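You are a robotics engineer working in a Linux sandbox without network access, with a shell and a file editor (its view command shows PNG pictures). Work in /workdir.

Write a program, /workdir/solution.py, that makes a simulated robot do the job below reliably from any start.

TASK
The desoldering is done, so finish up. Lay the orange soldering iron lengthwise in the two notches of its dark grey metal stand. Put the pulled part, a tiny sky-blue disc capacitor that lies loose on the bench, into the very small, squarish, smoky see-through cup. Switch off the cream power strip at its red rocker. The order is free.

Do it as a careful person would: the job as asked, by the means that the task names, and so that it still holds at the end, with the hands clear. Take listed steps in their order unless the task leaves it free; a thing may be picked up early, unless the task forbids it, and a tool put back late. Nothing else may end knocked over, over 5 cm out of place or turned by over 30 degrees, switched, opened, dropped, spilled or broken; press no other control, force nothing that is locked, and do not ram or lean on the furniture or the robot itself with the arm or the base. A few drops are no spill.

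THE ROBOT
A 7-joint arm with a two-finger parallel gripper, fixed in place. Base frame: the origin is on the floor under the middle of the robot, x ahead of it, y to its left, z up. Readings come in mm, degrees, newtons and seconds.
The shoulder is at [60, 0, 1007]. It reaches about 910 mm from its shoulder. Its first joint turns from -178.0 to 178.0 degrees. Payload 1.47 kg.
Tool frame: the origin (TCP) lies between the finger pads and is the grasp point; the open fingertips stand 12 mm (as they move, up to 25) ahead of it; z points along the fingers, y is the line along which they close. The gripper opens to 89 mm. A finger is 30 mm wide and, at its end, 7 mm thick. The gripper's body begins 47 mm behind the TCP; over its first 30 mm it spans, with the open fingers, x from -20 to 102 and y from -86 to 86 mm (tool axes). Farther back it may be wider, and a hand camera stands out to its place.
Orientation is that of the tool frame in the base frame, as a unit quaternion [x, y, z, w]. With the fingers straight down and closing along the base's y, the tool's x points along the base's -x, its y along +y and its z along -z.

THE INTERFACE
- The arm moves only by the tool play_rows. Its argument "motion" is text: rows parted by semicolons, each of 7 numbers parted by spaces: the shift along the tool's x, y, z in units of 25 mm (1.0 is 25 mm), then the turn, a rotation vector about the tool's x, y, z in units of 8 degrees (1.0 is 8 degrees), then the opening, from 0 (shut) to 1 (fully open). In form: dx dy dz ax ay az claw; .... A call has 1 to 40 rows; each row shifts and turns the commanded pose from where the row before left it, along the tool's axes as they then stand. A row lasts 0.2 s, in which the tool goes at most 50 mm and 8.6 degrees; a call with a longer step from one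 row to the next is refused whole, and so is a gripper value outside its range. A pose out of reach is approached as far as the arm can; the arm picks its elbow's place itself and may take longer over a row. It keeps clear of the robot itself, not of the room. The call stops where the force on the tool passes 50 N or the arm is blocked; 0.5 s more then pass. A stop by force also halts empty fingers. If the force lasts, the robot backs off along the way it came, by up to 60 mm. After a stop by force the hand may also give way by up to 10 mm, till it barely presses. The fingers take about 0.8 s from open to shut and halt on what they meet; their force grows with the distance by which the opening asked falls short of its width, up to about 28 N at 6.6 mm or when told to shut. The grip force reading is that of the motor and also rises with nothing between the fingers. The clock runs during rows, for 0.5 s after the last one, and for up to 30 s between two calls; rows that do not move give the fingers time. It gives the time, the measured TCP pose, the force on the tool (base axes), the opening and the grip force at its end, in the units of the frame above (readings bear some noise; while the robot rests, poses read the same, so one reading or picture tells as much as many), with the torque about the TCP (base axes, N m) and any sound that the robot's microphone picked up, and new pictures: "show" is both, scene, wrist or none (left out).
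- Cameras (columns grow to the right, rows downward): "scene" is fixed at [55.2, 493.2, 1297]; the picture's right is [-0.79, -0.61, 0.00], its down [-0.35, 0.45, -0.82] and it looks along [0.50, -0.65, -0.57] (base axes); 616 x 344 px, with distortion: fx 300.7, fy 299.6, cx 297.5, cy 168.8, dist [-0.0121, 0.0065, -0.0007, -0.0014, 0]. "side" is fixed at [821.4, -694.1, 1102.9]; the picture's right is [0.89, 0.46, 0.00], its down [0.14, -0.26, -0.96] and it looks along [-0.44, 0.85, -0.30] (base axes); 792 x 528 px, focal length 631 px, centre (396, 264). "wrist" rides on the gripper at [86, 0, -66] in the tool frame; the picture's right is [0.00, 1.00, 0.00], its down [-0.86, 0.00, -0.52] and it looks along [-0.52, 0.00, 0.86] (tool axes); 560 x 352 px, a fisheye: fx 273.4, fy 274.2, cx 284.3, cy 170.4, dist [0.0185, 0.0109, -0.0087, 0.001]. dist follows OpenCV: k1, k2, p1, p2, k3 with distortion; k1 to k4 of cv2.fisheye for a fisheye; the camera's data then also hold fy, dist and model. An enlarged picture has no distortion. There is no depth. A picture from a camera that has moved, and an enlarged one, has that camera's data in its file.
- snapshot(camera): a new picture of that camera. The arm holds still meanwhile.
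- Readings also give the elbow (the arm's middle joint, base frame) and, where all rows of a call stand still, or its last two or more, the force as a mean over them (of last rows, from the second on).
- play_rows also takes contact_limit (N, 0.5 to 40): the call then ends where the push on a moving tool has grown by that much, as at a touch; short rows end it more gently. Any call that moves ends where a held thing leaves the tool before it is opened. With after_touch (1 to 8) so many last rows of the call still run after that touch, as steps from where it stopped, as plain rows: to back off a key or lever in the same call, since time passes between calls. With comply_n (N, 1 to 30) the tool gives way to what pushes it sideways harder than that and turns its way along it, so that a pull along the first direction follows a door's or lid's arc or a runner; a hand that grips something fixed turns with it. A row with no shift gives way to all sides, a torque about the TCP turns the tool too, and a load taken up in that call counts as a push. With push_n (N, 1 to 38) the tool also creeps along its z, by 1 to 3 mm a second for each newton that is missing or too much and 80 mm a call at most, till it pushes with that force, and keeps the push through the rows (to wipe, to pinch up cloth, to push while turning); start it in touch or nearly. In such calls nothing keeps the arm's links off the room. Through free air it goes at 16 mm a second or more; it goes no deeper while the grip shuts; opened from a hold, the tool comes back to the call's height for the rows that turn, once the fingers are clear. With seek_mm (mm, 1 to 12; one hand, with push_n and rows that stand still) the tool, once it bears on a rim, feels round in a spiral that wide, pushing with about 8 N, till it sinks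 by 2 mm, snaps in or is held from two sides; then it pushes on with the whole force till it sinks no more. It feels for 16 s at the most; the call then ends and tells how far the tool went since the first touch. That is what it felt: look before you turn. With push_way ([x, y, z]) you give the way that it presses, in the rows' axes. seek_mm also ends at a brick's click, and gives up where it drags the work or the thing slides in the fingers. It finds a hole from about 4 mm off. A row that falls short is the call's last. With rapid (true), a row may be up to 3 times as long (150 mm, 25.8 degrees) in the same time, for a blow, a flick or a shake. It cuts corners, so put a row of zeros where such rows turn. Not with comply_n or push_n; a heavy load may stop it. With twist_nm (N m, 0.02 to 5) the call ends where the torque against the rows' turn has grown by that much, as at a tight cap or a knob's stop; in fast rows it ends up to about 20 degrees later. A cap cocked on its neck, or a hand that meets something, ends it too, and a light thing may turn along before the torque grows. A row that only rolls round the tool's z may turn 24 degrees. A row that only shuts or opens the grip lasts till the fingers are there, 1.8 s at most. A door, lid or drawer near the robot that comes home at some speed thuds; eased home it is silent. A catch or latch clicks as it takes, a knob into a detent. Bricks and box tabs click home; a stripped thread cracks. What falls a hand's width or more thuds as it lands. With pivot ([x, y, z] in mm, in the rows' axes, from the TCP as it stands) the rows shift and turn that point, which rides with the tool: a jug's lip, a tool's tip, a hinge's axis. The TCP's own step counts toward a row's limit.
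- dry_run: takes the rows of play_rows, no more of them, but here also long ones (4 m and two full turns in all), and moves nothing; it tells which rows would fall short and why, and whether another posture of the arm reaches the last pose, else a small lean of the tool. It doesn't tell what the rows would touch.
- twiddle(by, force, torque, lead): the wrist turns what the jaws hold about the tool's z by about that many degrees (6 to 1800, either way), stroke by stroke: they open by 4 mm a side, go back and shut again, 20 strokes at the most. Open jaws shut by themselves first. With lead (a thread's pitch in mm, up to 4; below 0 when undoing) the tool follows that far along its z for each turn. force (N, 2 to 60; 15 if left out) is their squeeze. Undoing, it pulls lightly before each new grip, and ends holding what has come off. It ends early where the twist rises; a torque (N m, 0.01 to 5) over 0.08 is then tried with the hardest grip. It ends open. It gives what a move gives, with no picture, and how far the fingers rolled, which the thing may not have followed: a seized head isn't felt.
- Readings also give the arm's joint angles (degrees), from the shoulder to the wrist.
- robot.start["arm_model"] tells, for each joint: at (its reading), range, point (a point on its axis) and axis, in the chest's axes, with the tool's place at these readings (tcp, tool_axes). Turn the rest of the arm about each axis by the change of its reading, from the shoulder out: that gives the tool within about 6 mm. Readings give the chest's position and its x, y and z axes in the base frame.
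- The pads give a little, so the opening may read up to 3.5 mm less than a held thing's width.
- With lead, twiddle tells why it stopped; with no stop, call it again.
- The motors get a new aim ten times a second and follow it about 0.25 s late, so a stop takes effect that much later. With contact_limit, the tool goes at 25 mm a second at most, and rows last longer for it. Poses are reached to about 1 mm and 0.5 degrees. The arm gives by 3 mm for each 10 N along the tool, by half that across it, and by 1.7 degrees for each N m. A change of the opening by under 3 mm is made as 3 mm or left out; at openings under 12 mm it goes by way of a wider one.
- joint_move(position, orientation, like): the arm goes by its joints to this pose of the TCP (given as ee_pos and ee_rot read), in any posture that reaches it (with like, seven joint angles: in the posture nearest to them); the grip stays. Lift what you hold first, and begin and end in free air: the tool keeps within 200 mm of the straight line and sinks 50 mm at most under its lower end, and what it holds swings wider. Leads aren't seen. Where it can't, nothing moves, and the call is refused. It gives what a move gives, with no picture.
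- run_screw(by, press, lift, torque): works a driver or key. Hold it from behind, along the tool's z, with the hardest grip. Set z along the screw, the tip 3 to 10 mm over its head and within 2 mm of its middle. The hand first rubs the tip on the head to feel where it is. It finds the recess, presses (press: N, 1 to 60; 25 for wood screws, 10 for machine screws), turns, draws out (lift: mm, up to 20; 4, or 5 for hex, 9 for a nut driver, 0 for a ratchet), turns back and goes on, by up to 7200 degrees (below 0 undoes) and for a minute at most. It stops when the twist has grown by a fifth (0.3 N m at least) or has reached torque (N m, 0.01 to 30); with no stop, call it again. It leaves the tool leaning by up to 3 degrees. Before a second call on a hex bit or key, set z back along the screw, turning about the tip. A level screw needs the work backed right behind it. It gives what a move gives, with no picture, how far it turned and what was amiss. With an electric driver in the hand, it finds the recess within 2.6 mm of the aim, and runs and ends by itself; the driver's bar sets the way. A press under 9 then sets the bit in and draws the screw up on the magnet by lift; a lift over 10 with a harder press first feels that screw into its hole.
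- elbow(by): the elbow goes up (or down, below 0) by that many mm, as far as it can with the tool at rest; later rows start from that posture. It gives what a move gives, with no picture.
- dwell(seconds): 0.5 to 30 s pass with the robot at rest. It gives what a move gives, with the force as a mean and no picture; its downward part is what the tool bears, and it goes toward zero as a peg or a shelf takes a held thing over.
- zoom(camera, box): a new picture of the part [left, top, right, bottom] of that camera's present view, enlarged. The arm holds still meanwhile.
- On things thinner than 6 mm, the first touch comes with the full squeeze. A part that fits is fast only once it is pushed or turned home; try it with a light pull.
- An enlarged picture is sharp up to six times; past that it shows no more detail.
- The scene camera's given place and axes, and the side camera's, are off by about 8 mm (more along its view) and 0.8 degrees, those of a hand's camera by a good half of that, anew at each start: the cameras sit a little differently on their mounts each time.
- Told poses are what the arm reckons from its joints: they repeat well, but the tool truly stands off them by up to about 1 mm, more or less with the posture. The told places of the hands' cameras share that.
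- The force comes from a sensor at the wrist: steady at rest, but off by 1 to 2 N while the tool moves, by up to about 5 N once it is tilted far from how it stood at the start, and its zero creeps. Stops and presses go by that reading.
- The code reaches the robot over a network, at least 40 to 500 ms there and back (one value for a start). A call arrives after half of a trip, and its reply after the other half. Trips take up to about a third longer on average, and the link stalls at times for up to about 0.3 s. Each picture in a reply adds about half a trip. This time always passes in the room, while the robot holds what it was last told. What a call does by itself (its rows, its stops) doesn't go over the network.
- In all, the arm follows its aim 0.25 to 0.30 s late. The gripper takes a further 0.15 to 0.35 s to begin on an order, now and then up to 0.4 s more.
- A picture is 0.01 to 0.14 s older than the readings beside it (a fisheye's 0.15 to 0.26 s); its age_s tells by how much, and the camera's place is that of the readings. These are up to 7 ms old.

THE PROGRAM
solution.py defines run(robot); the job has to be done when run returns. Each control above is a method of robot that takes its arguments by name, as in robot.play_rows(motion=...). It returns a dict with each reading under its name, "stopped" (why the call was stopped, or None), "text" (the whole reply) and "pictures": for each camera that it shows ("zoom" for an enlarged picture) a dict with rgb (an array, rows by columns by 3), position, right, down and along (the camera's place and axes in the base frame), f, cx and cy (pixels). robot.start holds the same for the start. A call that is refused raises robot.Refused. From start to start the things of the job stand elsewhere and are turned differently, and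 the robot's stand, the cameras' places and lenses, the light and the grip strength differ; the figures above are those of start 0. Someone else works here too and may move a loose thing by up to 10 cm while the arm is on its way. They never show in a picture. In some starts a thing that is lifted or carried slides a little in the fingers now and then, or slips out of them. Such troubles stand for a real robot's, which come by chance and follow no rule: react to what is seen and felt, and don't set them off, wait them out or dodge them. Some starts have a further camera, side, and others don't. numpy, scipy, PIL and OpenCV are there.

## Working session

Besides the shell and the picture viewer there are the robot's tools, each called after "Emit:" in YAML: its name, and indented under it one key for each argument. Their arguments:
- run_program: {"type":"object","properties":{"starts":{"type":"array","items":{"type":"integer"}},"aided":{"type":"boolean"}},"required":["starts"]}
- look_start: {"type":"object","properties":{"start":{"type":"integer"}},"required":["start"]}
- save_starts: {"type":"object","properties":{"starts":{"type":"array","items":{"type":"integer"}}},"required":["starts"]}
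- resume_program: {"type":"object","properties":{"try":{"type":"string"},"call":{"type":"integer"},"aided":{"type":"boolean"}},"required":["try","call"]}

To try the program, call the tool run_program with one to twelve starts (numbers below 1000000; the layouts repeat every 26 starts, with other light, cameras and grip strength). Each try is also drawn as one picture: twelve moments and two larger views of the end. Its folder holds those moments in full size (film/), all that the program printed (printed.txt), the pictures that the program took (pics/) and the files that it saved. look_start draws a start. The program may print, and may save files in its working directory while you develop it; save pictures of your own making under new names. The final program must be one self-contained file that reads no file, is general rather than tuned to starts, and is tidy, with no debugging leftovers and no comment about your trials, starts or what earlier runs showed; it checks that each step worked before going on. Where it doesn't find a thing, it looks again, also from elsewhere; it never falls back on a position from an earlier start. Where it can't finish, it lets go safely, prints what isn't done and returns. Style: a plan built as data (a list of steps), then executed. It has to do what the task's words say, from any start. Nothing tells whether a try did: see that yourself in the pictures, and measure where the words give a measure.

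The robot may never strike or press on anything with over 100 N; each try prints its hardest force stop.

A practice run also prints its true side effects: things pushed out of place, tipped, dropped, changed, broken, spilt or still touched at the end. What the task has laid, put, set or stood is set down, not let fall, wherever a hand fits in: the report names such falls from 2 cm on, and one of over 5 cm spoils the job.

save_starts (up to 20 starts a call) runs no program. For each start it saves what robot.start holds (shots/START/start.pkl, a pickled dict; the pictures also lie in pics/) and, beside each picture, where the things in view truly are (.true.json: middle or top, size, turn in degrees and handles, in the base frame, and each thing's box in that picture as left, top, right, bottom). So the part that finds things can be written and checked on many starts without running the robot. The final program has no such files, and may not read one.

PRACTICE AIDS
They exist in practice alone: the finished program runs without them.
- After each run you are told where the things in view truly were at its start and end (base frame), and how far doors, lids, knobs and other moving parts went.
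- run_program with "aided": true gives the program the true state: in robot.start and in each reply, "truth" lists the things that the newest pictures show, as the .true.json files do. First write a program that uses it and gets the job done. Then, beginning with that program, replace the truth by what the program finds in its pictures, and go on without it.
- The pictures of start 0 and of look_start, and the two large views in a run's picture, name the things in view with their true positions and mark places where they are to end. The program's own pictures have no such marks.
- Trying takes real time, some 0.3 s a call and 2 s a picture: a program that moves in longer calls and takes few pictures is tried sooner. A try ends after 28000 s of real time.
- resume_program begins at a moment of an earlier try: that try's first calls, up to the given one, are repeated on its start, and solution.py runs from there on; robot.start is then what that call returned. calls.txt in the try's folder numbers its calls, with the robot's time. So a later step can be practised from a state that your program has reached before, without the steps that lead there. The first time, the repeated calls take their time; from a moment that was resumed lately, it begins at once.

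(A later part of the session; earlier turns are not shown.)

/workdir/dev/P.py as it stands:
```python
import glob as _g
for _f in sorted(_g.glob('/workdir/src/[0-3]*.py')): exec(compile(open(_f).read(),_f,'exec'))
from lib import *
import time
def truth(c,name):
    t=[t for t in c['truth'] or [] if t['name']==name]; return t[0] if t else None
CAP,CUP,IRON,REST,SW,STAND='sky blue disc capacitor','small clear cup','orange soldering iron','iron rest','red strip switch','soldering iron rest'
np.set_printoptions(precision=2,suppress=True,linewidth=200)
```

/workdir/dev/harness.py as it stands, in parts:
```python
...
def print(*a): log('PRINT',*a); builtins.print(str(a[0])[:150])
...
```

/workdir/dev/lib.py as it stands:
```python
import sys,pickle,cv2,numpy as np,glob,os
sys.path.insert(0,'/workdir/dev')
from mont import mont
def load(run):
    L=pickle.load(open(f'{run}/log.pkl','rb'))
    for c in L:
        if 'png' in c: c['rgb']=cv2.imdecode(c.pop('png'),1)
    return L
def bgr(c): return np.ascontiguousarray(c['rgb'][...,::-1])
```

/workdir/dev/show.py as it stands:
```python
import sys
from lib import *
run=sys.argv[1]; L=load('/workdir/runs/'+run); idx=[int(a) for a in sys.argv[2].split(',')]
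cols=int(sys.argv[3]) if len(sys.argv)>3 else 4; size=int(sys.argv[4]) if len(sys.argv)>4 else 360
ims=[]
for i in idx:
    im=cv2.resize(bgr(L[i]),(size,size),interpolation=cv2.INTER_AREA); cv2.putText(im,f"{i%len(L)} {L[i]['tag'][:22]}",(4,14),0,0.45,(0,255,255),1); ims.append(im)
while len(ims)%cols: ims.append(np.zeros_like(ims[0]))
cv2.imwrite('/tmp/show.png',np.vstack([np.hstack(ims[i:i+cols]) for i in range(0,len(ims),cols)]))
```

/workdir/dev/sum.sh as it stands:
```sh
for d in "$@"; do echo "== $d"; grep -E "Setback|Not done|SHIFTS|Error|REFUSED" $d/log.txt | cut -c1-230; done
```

Emit:
run_program:
  starts: [1,2,9,10,11,12,13,14,15,16]
  aided: true

```text
start 1: the program ran to its end; ended at 229 s after 155 calls; force stops 0; side effects: none; picture: runs/021_start1/film.png
truly, at the start (base frame, mm): orange soldering iron middle [533.0, 351.0, 736.0], turned -91.0 degrees; iron rest top [400.0, 426.0, 752.0], turned 17.0 degrees; sky blue disc capacitor middle [587.0, -16.0, 722.0], turned -91.0 degrees; small clear cup middle [435.0, 48.0, 730.0], turned 106.0 degrees; red strip switch middle [698.0, 151.0, 751.0], turned to 12.0 degrees (shut -12.0, open 12.0); small flux brush middle [571.0, -150.0, 724.0], turned -89.0 degrees; flux tin lid middle [625.0, -151.0, 739.0], turned -91.0 degrees; tin of flux paste middle [625.0, -151.0, 730.0], turned -91.0 degrees; blue solder sucker middle [587.0, -304.0, 730.0], turned -91.0 degrees; block battery middle [663.0, -261.0, 744.0], turned -81.0 degrees
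truly, at the end (base frame, mm): orange soldering iron middle [400.0, 426.0, 768.0], turned -72.0 degrees; iron rest top [400.0, 426.0, 752.0], turned 17.0 degrees; sky blue disc capacitor middle [435.0, 45.0, 726.0], turned -31.0 degrees; small clear cup middle [435.0, 48.0, 730.0], turned 106.0 degrees; red strip switch middle [697.0, 151.0, 751.0], turned to -12.0 degrees (shut -12.0, open 12.0); black remote control middle [598.0, 205.0, 729.0], turned -9.0 degrees; cut-off white plug middle [628.0, 324.0, 727.0], turned -119.0 degrees; black iron plug middle [704.0, 193.0, 743.0], turned -91.0 degrees; soldering iron rest middle [397.0, 438.0, 753.0], turned 17.0 degrees; soldering iron cord middle [730.0, 195.0, 742.0]
truly, parts that move: red strip switch turns from -12 (shut) to 12 (open) degrees: 12 at the start, -12 to 12 on the way, -12 at the end; multimeter dial turns from 0 (shut) to 180 (open) degrees: 0 at the start, 0 to 0 on the way, 0 at the end; solder sucker plunger slides from 0 (shut) to 36 (open) mm: -0 at the start, -0 to -0 on the way, -0 at the end
The capacitor is in the cup, the strip is off and the iron lies in its stand.

start 2: the program ran to its end; ended at 296 s after 184 calls; force stops 0; side effects: none; picture: runs/021_start2/film.png
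truly, at the start (base frame, mm): orange soldering iron middle [314.0, 417.0, 736.0], turned 54.0 degrees; iron rest top [307.0, 656.0, 752.0], turned -3.0 degrees; sky blue disc capacitor middle [524.0, 125.0, 722.0], turned -88.0 degrees; small clear cup middle [401.0, 86.0, 730.0], turned 44.0 degrees; red strip switch middle [628.0, 297.0, 751.0], turned to 12.0 degrees (shut -12.0, open 12.0); black remote control middle [526.0, 346.0, 729.0], turned -6.0 degrees; black iron plug middle [632.0, 339.0, 743.0], turned -88.0 degrees; soldering iron cord middle [653.0, 365.0, 736.0]; cut-off white plug middle [550.0, 467.0, 727.0], turned -116.0 degrees
truly, at the end (base frame, mm): orange soldering iron middle [307.0, 657.0, 768.0], turned -93.0 degrees; iron rest top [307.0, 656.0, 752.0], turned -3.0 degrees; sky blue disc capacitor middle [400.0, 84.0, 726.0], turned -84.0 degrees; small clear cup middle [401.0, 86.0, 730.0], turned 44.0 degrees; red strip switch middle [627.0, 297.0, 751.0], turned to -12.0 degrees (shut -12.0, open 12.0); cut-off white plug middle [550.0, 467.0, 727.0], turned -116.0 degrees; black remote control middle [526.0, 346.0, 729.0], turned -6.0 degrees; soldering iron cord middle [580.0, 332.0, 737.0]; black iron plug middle [632.0, 339.0, 743.0], turned -88.0 degrees
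truly, parts that move: red strip switch turns from -12 (shut) to 12 (open) degrees: 12 at the start, -12 to 12 on the way, -12 at the end; solder sucker plunger slides from 0 (shut) to 36 (open) mm: -0 at the start, -0 to -0 on the way, -0 at the end; multimeter dial turns from 0 (shut) to 180 (open) degrees: 0 at the start, 0 to 0 on the way, 0 at the end; solder sucker release button slides from 0 (shut) to 3 (open) mm: -0 at the start, -0 to -0 on the way, -0 at the end
Setback while trying to calibrate the hand camera: the arm fell short of a pose
Setback while trying to put the capacitor into the cup: the arm fell short of a pose
The capacitor is in the cup, the strip is off and the iron lies in its stand.

start 9: the program ran to its end; ended at 268 s after 157 calls; force stops 0; side effects: none; picture: runs/021_start9/film.png
truly, at the start (base frame, mm): orange soldering iron middle [430.0, 539.0, 736.0], turned 5.0 degrees; iron rest top [344.0, 215.0, 752.0], turned -12.0 degrees; sky blue disc capacitor middle [548.0, 59.0, 722.0], turned -91.0 degrees; small clear cup middle [567.0, 123.0, 730.0], turned -82.0 degrees; red strip switch middle [659.0, 227.0, 751.0], turned to 12.0 degrees (shut -12.0, open 12.0); small flux brush middle [533.0, -75.0, 724.0], turned -89.0 degrees; flux tin lid middle [587.0, -75.0, 739.0], turned -91.0 degrees; tin of flux paste middle [587.0, -75.0, 730.0], turned -91.0 degrees
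truly, at the end (base frame, mm): orange soldering iron middle [343.0, 216.0, 768.0], turned -102.0 degrees; iron rest top [344.0, 215.0, 752.0], turned -12.0 degrees; sky blue disc capacitor middle [562.0, 122.0, 726.0], turned -94.0 degrees; small clear cup middle [567.0, 123.0, 730.0], turned -82.0 degrees; red strip switch middle [658.0, 227.0, 751.0], turned to -12.0 degrees (shut -12.0, open 12.0); black remote control middle [559.0, 280.0, 729.0], turned -9.0 degrees; soldering iron rest middle [346.0, 227.0, 753.0], turned -12.0 degrees; black iron plug middle [664.0, 269.0, 743.0], turned -91.0 degrees; soldering iron cord middle [617.0, 137.0, 729.0]; cut-off white plug middle [588.0, 400.0, 727.0], turned -119.0 degrees
truly, parts that move: red strip switch turns from -12 (shut) to 12 (open) degrees: 12 at the start, -12 to 12 on the way, -12 at the end; solder sucker plunger slides from 0 (shut) to 36 (open) mm: -0 at the start, -0 to -0 on the way, -0 at the end; solder sucker release button slides from 0 (shut) to 3 (open) mm: -0 at the start, -0 to -0 on the way, -0 at the end; multimeter dial turns from 0 (shut) to 180 (open) degrees: 0 at the start, 0 to 0 on the way, 0 at the end
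The capacitor is in the cup, the strip is off and the iron lies in its stand.

start 10: the program ran to its end; ended at 280 s after 157 calls; force stops 0; side effects: none; picture: runs/021_start10/film.png
truly, at the start (base frame, mm): orange soldering iron middle [322.0, 392.0, 738.0], turned -168.0 degrees; iron rest top [337.0, 242.0, 752.0], turned 155.0 degrees; sky blue disc capacitor middle [518.0, 4.0, 722.0], turned -87.0 degrees; small clear cup middle [353.0, -100.0, 730.0], turned -128.0 degrees; red strip switch middle [618.0, 177.0, 751.0], turned to 12.0 degrees (shut -12.0, open 12.0); soldering iron cord middle [474.0, 258.0, 730.0]; soldering iron rest middle [332.0, 231.0, 753.0], turned 155.0 degrees; cut-off white plug middle [539.0, 346.0, 727.0], turned -115.0 degrees; black remote control middle [516.0, 225.0, 729.0], turned -5.0 degrees; black iron plug middle [622.0, 220.0, 743.0], turned -87.0 degrees; slate capacitor middle [629.0, 508.0, 744.0], turned 135.0 degrees; cream wire offcut middle [529.0, 586.0, 733.0]; red handle housing middle [489.0, 596.0, 730.0], turned -86.0 degrees; red speaker wire middle [708.0, 306.0, 723.0]; long brown button board middle [709.0, 298.0, 726.0], turned -84.0 degrees; tiny blue sensor board middle [557.0, 576.0, 724.0], turned -37.0 degrees
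truly, at the end (base frame, mm): orange soldering iron middle [337.0, 242.0, 768.0], turned 66.0 degrees; iron rest top [337.0, 242.0, 752.0], turned 155.0 degrees; sky blue disc capacitor middle [351.0, -100.0, 726.0], turned -90.0 degrees; small clear cup middle [353.0, -100.0, 730.0], turned -128.0 degrees; red strip switch middle [617.0, 177.0, 751.0], turned to -12.0 degrees (shut -12.0, open 12.0); black remote control middle [516.0, 225.0, 729.0], turned -5.0 degrees; soldering iron cord middle [552.0, 210.0, 734.0]; soldering iron rest middle [332.0, 231.0, 753.0], turned 155.0 degrees; black iron plug middle [622.0, 220.0, 743.0], turned -87.0 degrees; cut-off white plug middle [539.0, 346.0, 727.0], turned -115.0 degrees
truly, parts that move: red strip switch turns from -12 (shut) to 12 (open) degrees: 12 at the start, -12 to 12 on the way, -12 at the end; solder sucker release button slides from 0 (shut) to 3 (open) mm: -0 at the start, -0 to -0 on the way, -0 at the end; solder sucker plunger slides from 0 (shut) to 36 (open) mm: -0 at the start, -0 to -0 on the way, -0 at the end; multimeter dial turns from 0 (shut) to 180 (open) degrees: 0 at the start, 0 to 0 on the way, 0 at the end
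The capacitor is in the cup, the strip is off and the iron lies in its stand.

start 11: the program ran to its end; ended at 339 s after 217 calls; force stops 0; side effects: none; picture: runs/021_start11/film.png
truly, at the start (base frame, mm): orange soldering iron middle [338.0, 672.0, 736.0], turned -84.0 degrees; iron rest top [263.0, 377.0, 752.0], turned -17.0 degrees; sky blue disc capacitor middle [522.0, 163.0, 722.0], turned -83.0 degrees; small clear cup middle [480.0, -6.0, 730.0], turned -121.0 degrees; red strip switch middle [610.0, 343.0, 751.0], turned to 12.0 degrees (shut -12.0, open 12.0); soldering iron rest middle [266.0, 388.0, 753.0], turned -17.0 degrees; black remote control middle [504.0, 384.0, 729.0], turned -1.0 degrees; cut-off white plug middle [518.0, 506.0, 727.0], turned -111.0 degrees
truly, at the end (base frame, mm): orange soldering iron middle [262.0, 379.0, 768.0], turned -106.0 degrees; iron rest top [263.0, 377.0, 752.0], turned -17.0 degrees; sky blue disc capacitor middle [476.0, -5.0, 726.0], turned -138.0 degrees; small clear cup middle [480.0, -6.0, 730.0], turned -121.0 degrees; red strip switch middle [609.0, 343.0, 751.0], turned to -12.0 degrees (shut -12.0, open 12.0); black remote control middle [504.0, 384.0, 729.0], turned -1.0 degrees; soldering iron cord middle [570.0, 312.0, 744.0]; soldering iron rest middle [266.0, 388.0, 753.0], turned -17.0 degrees; black iron plug middle [610.0, 386.0, 743.0], turned -83.0 degrees; cut-off white plug middle [518.0, 506.0, 727.0], turned -111.0 degrees
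truly, parts that move: red strip switch turns from -12 (shut) to 12 (open) degrees: 12 at the start, -12 to 12 on the way, -12 at the end; solder sucker release button slides from 0 (shut) to 3 (open) mm: -0 at the start, -0 to -0 on the way, -0 at the end; solder sucker plunger slides from 0 (shut) to 36 (open) mm: -0 at the start, -0 to -0 on the way, -0 at the end; multimeter dial turns from 0 (shut) to 180 (open) degrees: 0 at the start, 0 to 0 on the way, 0 at the end
The capacitor is in the cup, the strip is off and the iron lies in its stand.

start 12: the program ran to its end; ended at 273 s after 165 calls; force stops 0; side effects: none; picture: runs/021_start12/film.png
truly, at the start (base frame, mm): orange soldering iron middle [370.0, 183.0, 736.0], turned 139.0 degrees; iron rest top [412.0, 429.0, 752.0], turned 30.0 degrees; sky blue disc capacitor middle [551.0, -51.0, 722.0], turned -96.0 degrees; small clear cup middle [337.0, -185.0, 730.0], turned 0.0 degrees; red strip switch middle [676.0, 106.0, 751.0], turned to 12.0 degrees (shut -12.0, open 12.0); flux tin lid middle [578.0, -188.0, 739.0], turned -96.0 degrees; small flux brush middle [524.0, -183.0, 724.0], turned -94.0 degrees; tin of flux paste middle [578.0, -188.0, 730.0], turned -96.0 degrees; soldering iron cord middle [565.0, 156.0, 729.0]
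truly, at the end (base frame, mm): orange soldering iron middle [414.0, 430.0, 768.0], turned -60.0 degrees; iron rest top [413.0, 429.0, 752.0], turned 30.0 degrees; sky blue disc capacitor middle [339.0, -187.0, 726.0], turned -93.0 degrees; small clear cup middle [337.0, -185.0, 730.0], turned 0.0 degrees; red strip switch middle [675.0, 106.0, 751.0], turned to -12.0 degrees (shut -12.0, open 12.0); black remote control middle [581.0, 168.0, 729.0], turned -14.0 degrees; cut-off white plug middle [621.0, 285.0, 727.0], turned -124.0 degrees; black iron plug middle [685.0, 147.0, 743.0], turned -96.0 degrees; soldering iron cord middle [651.0, 139.0, 733.0]; soldering iron rest middle [407.0, 440.0, 753.0], turned 30.0 degrees
truly, parts that move: red strip switch turns from -12 (shut) to 12 (open) degrees: 12 at the start, -12 to 12 on the way, -12 at the end; multimeter dial turns from 0 (shut) to 180 (open) degrees: 0 at the start, 0 to 0 on the way, 0 at the end; solder sucker plunger slides from 0 (shut) to 36 (open) mm: -0 at the start, -0 to -0 on the way, -0 at the end; solder sucker release button slides from 0 (shut) to 3 (open) mm: -0 at the start, -0 to -0 on the way, -0 at the end
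The capacitor is in the cup, the strip is off and the iron lies in its stand.

start 13: the program ran to its end; ended at 261 s after 160 calls; force stops 0; side effects: none; picture: runs/021_start13/film.png
truly, at the start (base frame, mm): orange soldering iron middle [605.0, 368.0, 736.0], turned -94.0 degrees; iron rest top [427.0, 381.0, 752.0], turned -87.0 degrees; sky blue disc capacitor middle [641.0, -2.0, 722.0], turned -94.0 degrees; small clear cup middle [527.0, -3.0, 730.0], turned 166.0 degrees; red strip switch middle [760.0, 159.0, 751.0], turned to 12.0 degrees (shut -12.0, open 12.0); soldering iron rest middle [439.0, 382.0, 753.0], turned -87.0 degrees; black remote control middle [663.0, 218.0, 729.0], turned -12.0 degrees
truly, at the end (base frame, mm): orange soldering iron middle [427.0, 381.0, 768.0], turned -176.0 degrees; iron rest top [427.0, 381.0, 752.0], turned -87.0 degrees; sky blue disc capacitor middle [527.0, 0.0, 726.0], turned -95.0 degrees; small clear cup middle [527.0, -3.0, 730.0], turned 166.0 degrees; red strip switch middle [759.0, 159.0, 751.0], turned to -12.0 degrees (shut -12.0, open 12.0); soldering iron cord middle [577.0, 197.0, 737.0]; black remote control middle [659.0, 219.0, 729.0], turned -15.0 degrees; black iron plug middle [768.0, 201.0, 743.0], turned -94.0 degrees; cut-off white plug middle [699.0, 336.0, 727.0], turned -122.0 degrees; soldering iron rest middle [439.0, 382.0, 753.0], turned -87.0 degrees
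truly, parts that move: red strip switch turns from -12 (shut) to 12 (open) degrees: 12 at the start, -12 to 12 on the way, -12 at the end; multimeter dial turns from 0 (shut) to 180 (open) degrees: 0 at the start, 0 to 0 on the way, 0 at the end; solder sucker plunger slides from 0 (shut) to 36 (open) mm: -0 at the start, -0 to -0 on the way, -0 at the end
The capacitor is in the cup, the strip is off and the iron lies in its stand.

start 14: the program ran to its end; ended at 463 s after 288 calls; force stops 0; side effects: none; picture: runs/021_start14/film.png
truly, at the start (base frame, mm): orange soldering iron middle [561.0, 364.0, 736.0], turned -90.0 degrees; iron rest top [378.0, 257.0, 752.0], turned -28.0 degrees; sky blue disc capacitor middle [621.0, -3.0, 722.0], turned -90.0 degrees; small clear cup middle [374.0, 50.0, 730.0], turned 70.0 degrees; red strip switch middle [729.0, 166.0, 751.0], turned to 12.0 degrees (shut -12.0, open 12.0); small flux brush middle [608.0, -137.0, 724.0], turned -88.0 degrees; flux tin lid middle [661.0, -137.0, 739.0], turned -90.0 degrees; tin of flux paste middle [661.0, -137.0, 730.0], turned -90.0 degrees; block battery middle [702.0, -247.0, 744.0], turned -80.0 degrees; blue solder sucker middle [627.0, -290.0, 730.0], turned -90.0 degrees; reel of solder wire middle [787.0, -195.0, 737.0], turned -90.0 degrees; black remote control middle [629.0, 218.0, 729.0], turned -8.0 degrees; black iron plug middle [735.0, 208.0, 743.0], turned -90.0 degrees
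truly, at the end (base frame, mm): orange soldering iron middle [379.0, 259.0, 768.0], turned -118.0 degrees; iron rest top [378.0, 257.0, 752.0], turned -28.0 degrees; sky blue disc capacitor middle [595.0, -90.0, 728.0], turned -43.0 degrees; small clear cup middle [374.0, 50.0, 730.0], turned 70.0 degrees; red strip switch middle [728.0, 166.0, 751.0], turned to -12.0 degrees (shut -12.0, open 12.0); black remote control middle [629.0, 218.0, 729.0], turned -8.0 degrees; soldering iron cord middle [629.0, 115.0, 734.0]; soldering iron rest middle [384.0, 267.0, 753.0], turned -28.0 degrees; black iron plug middle [735.0, 208.0, 743.0], turned -90.0 degrees; cut-off white plug middle [657.0, 338.0, 727.0], turned -118.0 degrees
truly, parts that move: red strip switch turns from -12 (shut) to 12 (open) degrees: 12 at the start, -12 to 12 on the way, -12 at the end; multimeter dial turns from 0 (shut) to 180 (open) degrees: 0 at the start, 0 to 0 on the way, 0 at the end; solder sucker plunger slides from 0 (shut) to 36 (open) mm: -0 at the start, -0 to -0 on the way, -0 at the end; solder sucker release button slides from 0 (shut) to 3 (open) mm: -0 at the start, -0 to -0 on the way, -0 at the end
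Setback while trying to put the capacitor into the cup: stopped in row 6: the held thing left the tool; the commanded pose is now the measured one
Setback while trying to put the capacitor into the cup: stopped in row 5: the held thing left the tool; the commanded pose is now the measured one
Setback while trying to put the capacitor into the cup: stopped in row 5: the held thing left the tool; the commanded pose is now the measured one
Setback while trying to put the capacitor into the cup: something is in the fingers' way
Setback while trying to put the capacitor into the cup: the capacitor is not where it was
Setback while trying to put the capacitor into the cup: the capacitor is not where it was
Setback while trying to put the capacitor into the cup: the capacitor is not where it was
Setback while trying to put the capacitor into the cup: the capacitor is not where it was
Not done: put the capacitor into the cup.

start 15: the program ran to its end; ended at 326 s after 209 calls; force stops 0; side effects: none; picture: runs/021_start15/film.png
truly, at the start (base frame, mm): orange soldering iron middle [568.0, 504.0, 736.0], turned -89.0 degrees; iron rest top [439.0, 474.0, 752.0], turned 68.0 degrees; sky blue disc capacitor middle [634.0, 138.0, 722.0], turned -89.0 degrees; small clear cup middle [437.0, 82.0, 730.0], turned 141.0 degrees; red strip switch middle [740.0, 308.0, 751.0], turned to 12.0 degrees (shut -12.0, open 12.0)
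truly, at the end (base frame, mm): orange soldering iron middle [438.0, 475.0, 768.0], turned -22.0 degrees; iron rest top [439.0, 474.0, 752.0], turned 68.0 degrees; sky blue disc capacitor middle [436.0, 83.0, 726.0], turned -31.0 degrees; small clear cup middle [437.0, 82.0, 730.0], turned 141.0 degrees; red strip switch middle [738.0, 308.0, 751.0], turned to -12.0 degrees (shut -12.0, open 12.0); black remote control middle [638.0, 359.0, 729.0], turned -7.0 degrees; black iron plug middle [744.0, 351.0, 743.0], turned -89.0 degrees; cut-off white plug middle [665.0, 480.0, 727.0], turned -117.0 degrees; soldering iron rest middle [428.0, 479.0, 753.0], turned 68.0 degrees
truly, parts that move: red strip switch turns from -12 (shut) to 12 (open) degrees: 12 at the start, -12 to 12 on the way, -12 at the end; solder sucker plunger slides from 0 (shut) to 36 (open) mm: -0 at the start, -0 to -0 on the way, -0 at the end; solder sucker release button slides from 0 (shut) to 3 (open) mm: -0 at the start, -0 to -0 on the way, -0 at the end; multimeter dial turns from 0 (shut) to 180 (open) degrees: 0 at the start, 0 to 0 on the way, 0 at the end
Setback while trying to put the capacitor into the cup: stopped in row 7: the held thing left the tool; the commanded pose is now the measured one
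Setback while trying to lay the iron in its stand: stopped in row 5: the held thing left the tool; the commanded pose is now the measured one
The capacitor is in the cup, the strip is off and the iron lies in its stand.

start 16: the program ran to its end; ended at 279 s after 179 calls; force stops 0; side effects: none; picture: runs/021_start16/film.png
truly, at the start (base frame, mm): orange soldering iron middle [403.0, 432.0, 736.0], turned 109.0 degrees; iron rest top [261.0, 512.0, 752.0], turned -172.0 degrees; sky blue disc capacitor middle [524.0, 91.0, 722.0], turned -89.0 degrees; small clear cup middle [256.0, -49.0, 730.0], turned -39.0 degrees; red strip switch middle [628.0, 262.0, 751.0], turned to 12.0 degrees (shut -12.0, open 12.0); soldering iron rest middle [263.0, 501.0, 753.0], turned -172.0 degrees
truly, at the end (base frame, mm): orange soldering iron middle [261.0, 512.0, 768.0], turned 98.0 degrees; iron rest top [261.0, 512.0, 752.0], turned -172.0 degrees; sky blue disc capacitor middle [252.0, -46.0, 728.0], turned -89.0 degrees; small clear cup middle [256.0, -49.0, 730.0], turned -39.0 degrees; red strip switch middle [627.0, 262.0, 751.0], turned to -12.0 degrees (shut -12.0, open 12.0); black remote control middle [527.0, 312.0, 729.0], turned -7.0 degrees; soldering iron cord middle [563.0, 467.0, 740.0]; cut-off white plug middle [553.0, 433.0, 727.0], turned -117.0 degrees; black iron plug middle [633.0, 304.0, 743.0], turned -89.0 degrees; soldering iron rest middle [263.0, 501.0, 753.0], turned -172.0 degrees
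truly, parts that move: red strip switch turns from -12 (shut) to 12 (open) degrees: 12 at the start, -12 to 12 on the way, -12 at the end; solder sucker release button slides from 0 (shut) to 3 (open) mm: -0 at the start, -0 to -0 on the way, -0 at the end; solder sucker plunger slides from 0 (shut) to 36 (open) mm: -0 at the start, -0 to -0 on the way, -0 at the end; multimeter dial turns from 0 (shut) to 180 (open) degrees: 0 at the start, 0 to 0 on the way, 0 at the end
The capacitor is in the cup, the strip is off and the iron lies in its stand.
```

```bash
cd /workdir && sh dev/sum.sh runs/021_* | grep -v Setback; grep -n -E -A14 "STEP pick_up_cap" runs/021_start14/log.txt | grep -v "pic " | cut -c1-190 | head -70; grep -E "LOCATED the cap" runs/021_start14/log.txt;  grep -B3 "fell short" runs/021_start2/log.txt | cut -c1-250; cat runs/021_*/log.txt | grep drift | awk '{print $4, $5}' | sort -n | tail -5;  grep drift runs/021_start2/log.txt | head -5
```

```text
== runs/021_start1
SHIFTS [] cap [ 0. -3. -4.] iron [-0.4  0.6  0. ] 1.0 tilt 4 cuptilt 0 sw -12.0 pics 52 calls 155 t 229.3 cpu 16
== runs/021_start10
SHIFTS [] cap [-2.  0. -4.] iron [-0.1 -0.1  0. ] 1.0 tilt 12 cuptilt 0 sw -12.0 pics 51 calls 157 t 280.0 cpu 16
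== runs/021_start11
SHIFTS [] cap [-4.  1. -4.] iron [ 2.2  1.2 -0. ] 1.0 tilt 2 cuptilt 0 sw -12.0 pics 75 calls 217 t 338.5 cpu 21
== runs/021_start12
SHIFTS [] cap [ 2. -2. -4.] iron [-0.2 -1.1  0. ] 0.0 tilt 9 cuptilt 0 sw -12.0 pics 52 calls 165 t 272.4 cpu 16
== runs/021_start13
SHIFTS [] cap [ 0.  3. -4.] iron [-0.  -0.4 -0. ] 1.0 tilt 4 cuptilt 0 sw -12.0 pics 52 calls 160 t 260.5 cpu 16
== runs/021_start14
PRINT Not done: put the capacitor into the cup.
SHIFTS [] cap [ 221. -140.   -2.] iron [2.6 0.7 0. ] 0.0 tilt 1 cuptilt 0 sw -12.0 pics 78 calls 288 t 462.6 cpu 18
== runs/021_start15
SHIFTS [] cap [-1.  1. -4.] iron [ 1.2 -0.   0. ] 0.0 tilt 1 cuptilt 0 sw -12.0 pics 62 calls 209 t 325.6 cpu 18
== runs/021_start16
SHIFTS [('board', 21, 9), ('wire', 19, 0), ('offcut', 5, 0)] cap [-4.  3. -2.] iron [ 0.8 -0.4  0. ] 0.0 tilt 3 cuptilt 0 sw -12.0 pics 59 calls 179 t 278.5 cpu 18
== runs/021_start2
SHIFTS [] cap [-1. -2. -4.] iron [ 1.   0.4 -0. ] 0.0 tilt 3 cuptilt 0 sw -12.0 pics 56 calls 184 t 295.7 cpu 17
== runs/021_start9
SHIFTS [] cap [-5. -1. -4.] iron [0.6 0.6 0. ] 0.0 tilt 4 cuptilt 0 sw -12.0 pics 52 calls 157 t 267.3 cpu 16
72:STEP pick_up_capacitor
73-  53 play_ 2 85.7 [621.3, -5.3, 770.3] F [0.2, 0.3, 0.6] w 28.8 J [-2, 33, 1, 107, -1, 41, -87] 
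74-  54 play_ 5 87.5 [621.9, -5.1, 751.2] F [-0.1, 0.5, 0.0] w 28.8 J [-2, 35, 1, 106, -1, 38, -87] 
75-  55 play_ 18 90.1 [622.2, -5.3, 745.6] F [-0.1, 0.6, 0.9] w 29.2 J [-2, 36, 1, 106, -1, 38, -87] ['stopped in row 10: the force on the tool changed by as much as was asked; the commanded
76-  56 play_ 1 91.1 [622.3, -5.3, 745.7] F [0.0, 0.6, 0.5] w 29.2 J [-2, 36, 1, 106, -1, 38, -87] 
77-  57 play_ 1 92.6 [622.3, -5.3, 746.7] F [-0.2, 0.5, 0.7] w 8.8 J [-2, 36, 1, 106, -1, 38, -87] 
78-  58 play_ 5 94.3 [621.4, -5.6, 816.6] F [0.1, 0.2, 0.4] w 8.8 J [-2, 28, 2, 105, -1, 47, -87] 
79-STEP carry_capacitor_to_cup
80-  59 play_ 11 96.1 [497.4, 33.7, 817.6] F [-0.2, 0.1, 0.1] w 0.0 J [0, 8, 4, 135, 0, 37, -82] ['stopped in row 6: the held thing left the tool; the commanded pose is now the measured one'
81-PRINT Setback while trying to put the capacitor into the cup: stopped in row 6: the held thing left the tool; the commanded pose is now the measured one
82-  60 play_ 1 97.1 [497.4, 33.7, 817.6] F [-0.1, 0.0, 0.2] w 0.0 J [0, 8, 4, 134, 0, 37, -82] 
83-  61 play_ 1 98.4 [497.4, 33.7, 817.6] F [-0.1, 0.0, 0.2] w 12.8 J [0, 8, 4, 134, 0, 37, -82] 
84-  62 play_ 3 99.8 [497.5, 33.4, 847.6] F [-0.1, 0.0, 0.2] w 12.8 J [0, 4, 4, 133, 0, 42, -83] 
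85-  63 play_ 1 100.7 [497.2, 33.5, 854.5] F [0.2, 0.0, 0.2] w 12.8 J [0, 4, 4, 133, 0, 44, -83] 
86-  64 play_ 1 102.5 [497.4, 33.5, 854.6] F [0.0, 0.0, 0.3] w 88.8 J [0, 4, 4, 133, 0, 44, -83] 
--
108:STEP pick_up_capacitor
109-  80 play_ 2 133.1 [501.3, 31.9, 769.0] F [0.1, 0.4, 0.2] w 29.2 J [21, 16, -16, 134, 8, 31, -86] 
110-  81 play_ 5 134.8 [501.1, 32.2, 749.4] F [-0.2, 0.5, 0.1] w 29.2 J [20, 20, -15, 134, 10, 28, -87] 
111-  82 play_ 18 137.2 [500.9, 32.1, 745.5] F [0.1, 0.4, 0.3] w 29.2 J [20, 20, -14, 134, 10, 27, -87] ['stopped in row 8: the force on the tool changed by as much as was asked; the command
112-  83 play_ 1 138.1 [500.9, 32.1, 745.5] F [0.1, 0.4, 0.2] w 29.2 J [20, 20, -14, 134, 10, 27, -87] 
113-  84 play_ 1 139.7 [500.9, 32.0, 746.7] F [0.1, 0.5, 0.0] w 8.8 J [20, 20, -15, 134, 10, 27, -87] 
114-  85 play_ 5 141.2 [500.3, 31.8, 809.3] F [0.1, 0.3, -0.3] w 0.0 J [21, 10, -17, 134, 5, 37, -83] ['stopped in row 5: the held thing left the tool; the commanded pose is now the measured
115-PRINT Setback while trying to put the capacitor into the cup: stopped in row 5: the held thing left the tool; the commanded pose is now the measured one
116-  86 play_ 1 142.2 [500.3, 31.8, 809.3] F [0.1, 0.4, -0.2] w 0.0 J [21, 10, -17, 134, 5, 37, -83] 
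117-  87 play_ 1 143.5 [500.3, 31.8, 809.3] F [0.1, 0.3, -0.2] w 12.8 J [21, 10, -17, 134, 5, 37, -83] 
118-  88 play_ 3 144.9 [500.1, 32.0, 839.4] F [-0.3, 0.3, 0.3] w 12.8 J [21, 6, -17, 133, 2, 42, -82] 
119-  89 play_ 1 145.8 [500.3, 31.6, 855.0] F [-0.2, 0.3, 0.0] w 12.8 J [21, 4, -17, 132, 2, 44, -81] 
120-  90 play_ 1 147.6 [499.6, 31.6, 854.7] F [0.3, 0.4, 0.2] w 88.8 J [21, 4, -17, 132, 2, 44, -81] 
121-STEP capacitor_is_in_cup
122-  91 play_ 2 148.8 [500.1, 31.6, 889.6] F [0.0, 0.2, -0.1] w 88.8 J [21, 1, -17, 130, 0, 50, -80] 
--
140:STEP pick_up_capacitor
141-  104 play_ 2 172.6 [490.6, -33.1, 768.4] F [0.0, 0.2, 0.0] w 29.6 J [18, 16, -22, 136, 12, 30, 71] 
142-  105 play_ 5 174.3 [490.5, -33.6, 750.0] F [0.1, 0.1, -0.3] w 29.2 J [17, 19, -20, 136, 14, 27, 69] 
143-  106 play_ 18 176.6 [490.3, -33.5, 745.5] F [-0.1, -0.1, 0.3] w 29.2 J [17, 19, -20, 136, 15, 26, 69] ['stopped in row 8: the force on the tool changed by as much as was asked; the comm
144-  107 play_ 1 177.6 [490.3, -33.5, 745.5] F [-0.1, -0.2, 0.3] w 29.2 J [17, 19, -20, 136, 15, 26, 69] 
145-  108 play_ 1 179.1 [490.4, -33.6, 746.7] F [0.0, 0.0, 0.3] w 8.8 J [17, 19, -20, 136, 14, 26, 69] 
146-  109 play_ 5 181.0 [490.5, -33.7, 815.9] F [0.0, 0.2, 0.2] w 0.0 J [20, 8, -24, 136, 5, 37, 76] ['stopped in row 5: the held thing left the tool; the commanded pose is now the measured 
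147-PRINT Setback while trying to put the capacitor into the cup: stopped in row 5: the held thing left the tool; the commanded pose is now the measured one
148-  110 play_ 1 181.9 [490.5, -33.7, 815.9] F [0.0, 0.2, 0.2] w 0.0 J [20, 8, -24, 136, 5, 37, 76] 
149-  111 play_ 1 183.5 [490.5, -33.7, 815.9] F [-0.1, 0.3, 0.2] w 12.8 J [20, 8, -24, 136, 5, 37, 76] 
150-  112 play_ 3 184.8 [489.9, -33.6, 846.4] F [0.2, 0.4, 0.0] w 12.8 J [20, 4, -25, 135, 2, 42, 78] 
151-  113 play_ 1 185.8 [490.7, -33.7, 854.7] F [0.4, 0.4, -0.2] w 12.8 J [20, 3, -25, 134, 2, 44, 78] 
152-  114 play_ 1 187.7 [490.8, -33.7, 854.5] F [0.2, 0.3, -0.1] w 88.8 J [20, 3, -25, 134, 2, 44, 78] 
153-STEP capacitor_is_in_cup
154-  115 play_ 2 188.8 [490.7, -34.0, 890.3] F [0.2, 0.1, 0.4] w 88.8 J [20, -1, -25, 132, -1, 50, 80] 
--
172:STEP pick_up_capacitor
173-  128 play_ 2 206.6 [598.7, -92.5, 769.9] F [-0.1, 0.4, -0.1] w 28.4 J [135, -38, -142, 108, -32, 45, 56] 
174-  129 play_ 5 208.3 [599.1, -93.1, 752.1] F [0.3, 0.3, 2.0] w 28.4 J [136, -40, -143, 108, -34, 43, 58] 
175-  130 play_ 18 209.9 [598.8, -92.9, 752.1] F [0.7, 0.1, 1.0] w 28.4 J [136, -40, -143, 108, -34, 43, 58] ['stopped in row 5: the force on the tool changed by as much as was asked; the co
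176-PRINT Setback while trying to put the capacitor into the cup: something is in the fingers' way
177-  131 play_ 1 210.8 [598.9, -92.9, 752.1] F [0.3, 0.7, 0.5] w 28.8 J [136, -40, -143, 108, -34, 43, 58] 
178-  132 play_ 3 212.2 [598.8, -92.4, 781.8] F [0.1, 0.2, -0.4] w 28.4 J [134, -37, -140, 109, -32, 46, 56] 
179-  133 play_ 3 213.6 [598.8, -92.2, 853.8] F [0.0, 0.5, -0.2] w 28.4 J [130, -30, -135, 107, -25, 54, 52] 
180-  134 play_ 1 215.3 [599.2, -91.8, 854.0] F [0.0, 0.5, -0.1] w 88.8 J [131, -30, -135, 107, -26, 54, 53] 
181-STEP capacitor_is_in_cup
182-  135 play_ 2 216.5 [599.6, -91.9, 889.6] F [0.3, 0.2, -0.4] w 88.8 J [129, -27, -132, 105, -23, 59, 51] 
183-  136 joint 1 220.0 [357.8, 87.7, 890.0] F [0.1, 0.6, 0.1] w 88.8 J [34, -20, 2, 154, -35, 59, 123] 
184-  137 play_ 1 221.0 [358.4, 87.6, 858.6] F [-0.5, 0.6, -0.6] w 88.8 J [32, -16, 2, 155, -38, 54, 127] 
186-LOCATED the cup [374.8  50.5 719.7] yaw 71.6 rise 0.0 score 0.94 pics 1 ERR [ 0.7 -0.6 -0.3] 1.6 0.0
LOCATED the capacitor [620.6  -3.4 719.8] yaw 87.0 rise 0.0 score 0.53 pics 3 ERR [ 3.1  0.4 -2.2] -3.0 0.0
LOCATED the capacitor [621.5  -6.  722.4] yaw 87.0 rise 0.0 score 0.57 pics 2 ERR [ 0.5 -0.5  0.4] -3.0 0.0
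LOCATED the capacitor [500.9  32.7 720.6] yaw 84.0 rise 0.0 score 0.53 pics 3 ERR [ 0.2 -0.4 -1.4] 3.0 0.0
LOCATED the capacitor [490.8 -33.4 720.1] yaw 276.0 rise 0.0 score 0.50 pics 3 ERR [-0.1 -0.1 -1.9] 5.0 0.0
LOCATED the capacitor [598.3 -93.3 722.5] yaw 134.6 rise 0.0 score 0.00 pics 3 ERR [ 1.1  0.1 -4.5] 177.6 0.0
LOCATED the capacitor [595.4 -89.5 725. ] yaw 135.3 rise 0.0 score 0.00 pics 2 ERR [ 3.5 -0.7 -3. ] -1.7 0.0
LOCATED the capacitor [595.4 -89.5 724.6] yaw 135.4 rise 0.0 score 0.00 pics 2 ERR [ 3.5 -0.7 -3.4] -1.6 0.0
LOCATED the capacitor [595.4 -89.3 724.7] yaw 136.0 rise 0.0 score 0.00 pics 2 ERR [ 3.7 -0.8 -3.3] -1.0 0.0
LOCATED the capacitor [595.6 -89.  723.3] yaw 136.7 rise 0.0 score 0.00 pics 2 ERR [ 3.8 -1.1 -4.7] -0.3 0.0
  11 play_ 8 15.8 [508.4, 57.4, 841.8] F [0.3, 0.5, 0.2] w 88.9 J [61, 15, -69, 140, 80, 54, -108] 
  pic 5 ['6.11 times; it has an f, cx and cy of its own', 'pictures', 'stopped', 'text', 'truth']
  13 play_ 16 19.3 [486.4, 151.0, 841.9] F [0.0, 0.3, 0.2] w 88.9 J [118, 45, -79, 147, 58, 14, -6] ['out of reach, approached as far as the arm can: row 14 (row 14: the arm would meet the rob']
PRINT Setback while trying to calibrate the hand camera: the arm fell short of a pose
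--
  54 play_ 2 87.2 [506.4, 56.0, 839.1] F [0.0, 0.3, -0.5] w 88.9 J [0, 6, -6, 140, 72, 43, -106] 
  pic 20 ['6.11 times; it has an f, cx and cy of its own', 'pictures', 'stopped', 'text', 'truth']
  56 play_ 16 92.2 [481.3, 157.2, 838.7] F [0.2, -0.1, 0.2] w 88.9 J [118, 42, -79, 149, 33, 10, 20] ['out of reach, approached as far as the arm can: row 15 (row 15: the arm would meet the rob']
PRINT Setback while trying to put the capacitor into the cup: the arm fell short of a pose
```

```bash
cd /workdir/dev && f(){ grep -E "STEP|pic |Setback" ../runs/$1/log.txt | grep -v LOCATED| sed 's/drift.*//' | tr '\n' ' ' | sed 's/  pic//g; s/STEP//g' | cut -c1-2600; echo; }; f 021_start14; grep -n -i -B2 -A28 "def .*cap" aided2.py | sed -n 1,90p
```

```text
 bench_is_known  survey_bench  0 ['1.15 times; it has an f, cx and cy of its own', 'pictures', 'stopped', 'text', 'truth']  1 ['1.15 times; it has an f, cx and cy of its own', 'pictures', 'stopped', 'text', 'truth']  2 ['1.15 times; it has an f, cx and cy of its own', 'pictures', 'stopped', 'text', 'truth']  3 ['1.15 times; it has an f, cx and cy of its own', 'pictures', 'stopped', 'text', 'truth']  bench_is_known  camera_is_calibrated  find_capacitor  4 ['1.15 times; it has an f, cx and cy of its own', 'pictures', 'stopped', 'text', 'truth']  5 ['6.11 times; it has an f, cx and cy of its own', 'pictures', 'stopped', 'text', 'truth']  6 ['6.11 times; it has an f, cx and cy of its own', 'pictures', 'stopped', 'text', 'truth']  calibrate_on_capacitor  7 ['6.11 times; it has an f, cx and cy of its own', 'pictures', 'stopped', 'text', 'truth']  8 ['4.73 times; it has an f, cx and cy of its own', 'pictures', 'stopped', 'text', 'truth']  9 ['6.11 times; it has an f, cx and cy of its own', 'pictures', 'stopped', 'text', 'truth']  10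 ['6.11 times; it has an f, cx and cy of its own', 'pictures', 'stopped', 'text', 'truth']  11 ['6.11 times; it has an f, cx and cy of its own', 'pictures', 'stopped', 'text', 'truth']  12 ['6.11 times; it has an f, cx and cy of its own', 'pictures', 'stopped', 'text', 'truth']  13 ['4.75 times; it has an f, cx and cy of its own', 'pictures', 'stopped', 'text', 'truth']  14 ['6.11 times; it has an f, cx and cy of its own', 'pictures', 'stopped', 'text', 'truth']  15 ['6.11 times; it has an f, cx and cy of its own', 'pictures', 'stopped', 'text', 'truth']  camera_is_calibrated  capacitor_is_in_cup  16 ['1.15 times; it has an f, cx and cy of its own', 'pictures', 'stopped', 'text', 'truth']  17 ['6.04 times; it has an f, cx and cy of its own', 'pictures', 'stopped', 'text', 'truth']  find_capacitor  18 ['6.11 times; it has an f, cx and cy of its own', 'pictures', 'stopped', 'text', 'truth']  19 ['6.12 times; it has an f, cx and cy of its own', 'pictures', 'stopped', 'text', 'truth']  reach_over_capacitor  20 ['4.82 times; it has an f, cx and cy of its own', 'pictures', 'stopped', 'text', 'truth']  pick_up_capacitor  carry_capacitor_to_cup PRINT Setback while trying to put the capacitor into the cup: stopped in row 6: the held thing left the tool; the commanded pose is now the measured one  capacitor_is_in_cup  21 ['6.11 times; it has an f, cx and cy of its own', 'pictures', 'stopped', 'text', 'truth']  find_capacitor  22 ['1.15 times; it has an f, cx and cy of its own', 'pictures', 'stopped', 'text', 'truth']  23 ['6.11 times; it has a
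```

```bash
cd /workdir/dev && sed -i "s/log('  pic',len(_LOG)-1,'drift.*sorted(r))/log('  pic',len(_LOG)-1)/" harness.py && grep -n "pic'" harness.py | cut -c1-250; grep -n -i "cap" aided2.py aided*.py | head -30; ls ../runs | tr '\n' ' '
```

```text
22:                c['png']=cv2.imencode('.png',c.pop('rgb'))[1]; _LOG.append(c); log('  pic',len(_LOG)-1)
aided2.py:41:    CAP,CUP,IRON,REST='sky blue disc capacitor','small clear cup','orange soldering iron','iron rest'
aided2.py:58:        look('cup',pos(CUP),300,110); look('cap_far',pos(CAP),300,110)
aided2.py:60:            C=pos(CAP); y=T[CAP]['yaw']
aided2.py:62:            a.claw=.33; a.glide(p.shifted(55*UP)); brief('cap hover'); zoom('cap',284,180,60)
aided2.py:63:            if apart(C,pos(CAP))<2: break
aided2.py:64:        a.glide(p.shifted(6*UP),15); zoom('cap_near',284,220,50)
aided2.py:67:        a.glide(a.aim.shifted(60*UP),15); brief('lift'); zoom('cap_held',284,220,40); print(T[CAP],a.pose.rot.inv().apply(pos(CAP)-a.pose.pos))
aided2.py:73:        a.glide(q.lifted_to(Z+25+22),10); zoom('cup_low',284,220,60); print(T[CAP],a.pose.rot.inv().apply(pos(CAP)-a.pose.pos))
aided2.py:75:        look('cup_full',U,220,60,near=1); print(T[CAP]); break
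aided2.py:111:        if n in (CAP,IRON) or 'cord' in n or 'centre' not in t: continue
aided2.py:114:    print('SHIFTS',out,'cap',(pos(CAP)-pos(CUP)).tolist(),'iron',(pos(IRON)-pos(REST)).tolist(),wrap(T[IRON]['yaw']+90-T[REST]['yaw']),T[IRON]['tilt'],'sw',T['red strip switch']['now'])
aided.py:55:    # cap
aided.py:58:    C=np.array(T['sky blue disc capacitor']['centre'])
aided.py:59:    jump('cap_far',C,azim(C)+180,31,300,110)
aided.py:61:        C=np.array(T['sky blue disc capacitor']['centre']); y=T['sky blue disc capacitor']['yaw']
aided.py:64:        look('cap',C,h,0,190,50)
aided.py:65:        if np.linalg.norm(C-T['sky blue disc capacitor']['centre'])<2: break
aided.py:67:    upd(a.zoom('cap_near',284,220,50))
aided.py:72:    upd(a.zoom('cap_shut',284,220,40))
aided.py:74:    upd(a.zoom('cap_held',284,220,40)); print(T['sky blue disc capacitor'])
aided.py:82:    upd(a.zoom('cup_low',284,220,60)); print(T['sky blue disc capacitor'])
aided.py:85:    look('cup_full',U,h,25,170,50); print(T['sky blue disc capacitor'])
aided2.py:41:    CAP,CUP,IRON,REST='sky blue disc capacitor','small clear cup','orange soldering iron','iron rest'
aided2.py:58:        look('cup',pos(CUP),300,110); look('cap_far',pos(CAP),300,110)
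aided2.py:60:            C=pos(CAP); y=T[CAP]['yaw']
aided2.py:62:            a.claw=.33; a.glide(p.shifted(55*UP)); brief('cap hover'); zoom('cap',284,180,60)
aided2.py:63:            if apart(C,pos(CAP))<2: break
aided2.py:64:        a.glide(p.shifted(6*UP),15); zoom('cap_near',284,220,50)
aided2.py:67:        a.glide(a.aim.shifted(60*UP),15); brief('lift'); zoom('cap_held',284,220,40); print(T[CAP],a.pose.rot.inv().apply(pos(CAP)-a.pose.pos))
aided2.py:73:        a.glide(q.lifted_to(Z+25+22),10); zoom('cup_low',284,220,60); print(T[CAP],a.pose.rot.inv().apply(pos(CAP)-a.pose.pos))
003_start0 004_start0 005_start30 006_start0 007_start1 007_start2 007_start3 007_start4 007_start5 007_start6 008_start1 008_start2 009_start10 009_start11 009_start12 009_start13 009_start14 009_start15 009_start16 009_start4 009_start6 009_start7 009_start8 009_start9 010_start17 010_start18 010_start19 010_start20 010_start21 010_start22 010_start23 010_start24 010_start25 010_start26 010_start29 010_start31 011_start29 012_start29 013_start16 013_start18 013_start20 013_start21 013_start31 013_start8 014_start16 014_start18 014_start21 014_start31 014_start8 015_start10 015_start18 015_start34 015_start44 015_start8 016_start18 016_start34 016_start44 016_start8 017_start18 017_start31 017_start44 017_start8 018_start18 018_start34 018_start8 019_start0 020_start1 020_start2 020_start3 020_start4 020_start5 020_start6 020_start7 020_start8 021_start1 021_start10 021_start11 021_start12 021_start13 021_start14 021_start15 021_start16 021_start2 021_start9 
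```

```bash
cd /workdir/dev && cat > t3.py <<'E'
from P import *
for r in sorted(glob.glob('/workdir/runs/019_start*')+glob.glob('/workdir/runs/02[01]_start*')):
    L=load(r); out=[]
    for i,c in enumerate(L):
        t=truth(c,CAP)
        if c['tag']=='carry_capacitor_to_cup' and t:
            R=Rotation.from_quat(c['quat']); out.append((R.inv().apply(np.array(t['centre'])-c['tcp']).round(1).tolist(),t['tilt'],c['width']))
    print(r[-11:],out)
E
python3 t3.py; python3 show.py 021_start14 20,28,29,30,31,32,33,34,35,36,37,38
```

```text
/019_start0 [([3.3, 0.2, 23.6], 1, 8.8), ([3.5, -0.0, 23.2], 1, 8.8)]
/020_start1 [([3.2, 0.3, 23.9], 1, 8.8), ([3.3, -0.2, 23.9], 1, 8.8)]
/020_start2 [([2.4, 0.4, 23.1], 0, 8.8), ([2.7, 0.1, 23.4], 0, 8.8)]
/020_start3 [([-3.9, -0.5, 22.7], 0, 8.7), ([-4.3, 0.2, 22.7], 0, 8.7)]
/020_start4 [([3.2, -0.4, 22.6], 1, 8.9), ([3.1, -0.7, 22.5], 1, 8.9)]
/020_start5 [([2.3, 0.7, 23.3], 0, 8.8), ([2.1, 0.4, 23.2], 0, 8.8)]
/020_start6 [([-5.4, 0.4, 23.1], 1, 8.7), ([-5.7, -0.1, 23.3], 1, 8.7)]
/020_start7 [([-2.7, -0.3, 22.1], 1, 8.9), ([-2.6, 0.1, 22.6], 1, 8.9)]
/020_start8 [([4.5, 0.3, 23.3], 0, 8.8), ([4.4, 0.0, 24.2], 0, 8.8)]
/021_start1 [([-4.1, -0.6, 24.2], 1, 8.8), ([-4.1, -0.5, 23.8], 1, 8.8)]
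021_start10 [([-4.2, -0.6, 23.7], 1, 8.7), ([-4.2, -0.3, 23.7], 1, 8.7)]
021_start11 [([4.1, -0.2, 23.9], 0, 9.0), ([3.9, -0.4, 23.7], 0, 9.0)]
021_start12 [([4.2, -0.1, 24.1], 1, 8.8), ([4.1, -0.0, 24.1], 1, 8.8)]
021_start13 [([3.9, 0.4, 24.0], 0, 9.0), ([4.1, -0.2, 23.8], 0, 9.0)]
021_start14 []
021_start15 [([-3.6, -0.4, 23.5], 0, 9.0), ([-2.9, -0.2, 23.9], 0, 9.0)]
021_start16 [([3.0, 0.1, 23.5], 0, 8.8), ([2.9, -0.3, 23.6], 0, 8.8)]
/021_start2 [([3.7, 0.0, 24.2], 0, 8.8), ([3.5, -0.3, 24.1], 0, 8.8)]
/021_start9 [([4.5, -0.8, 24.2], 1, 8.8), ([4.0, -0.5, 24.2], 1, 8.8)]
```

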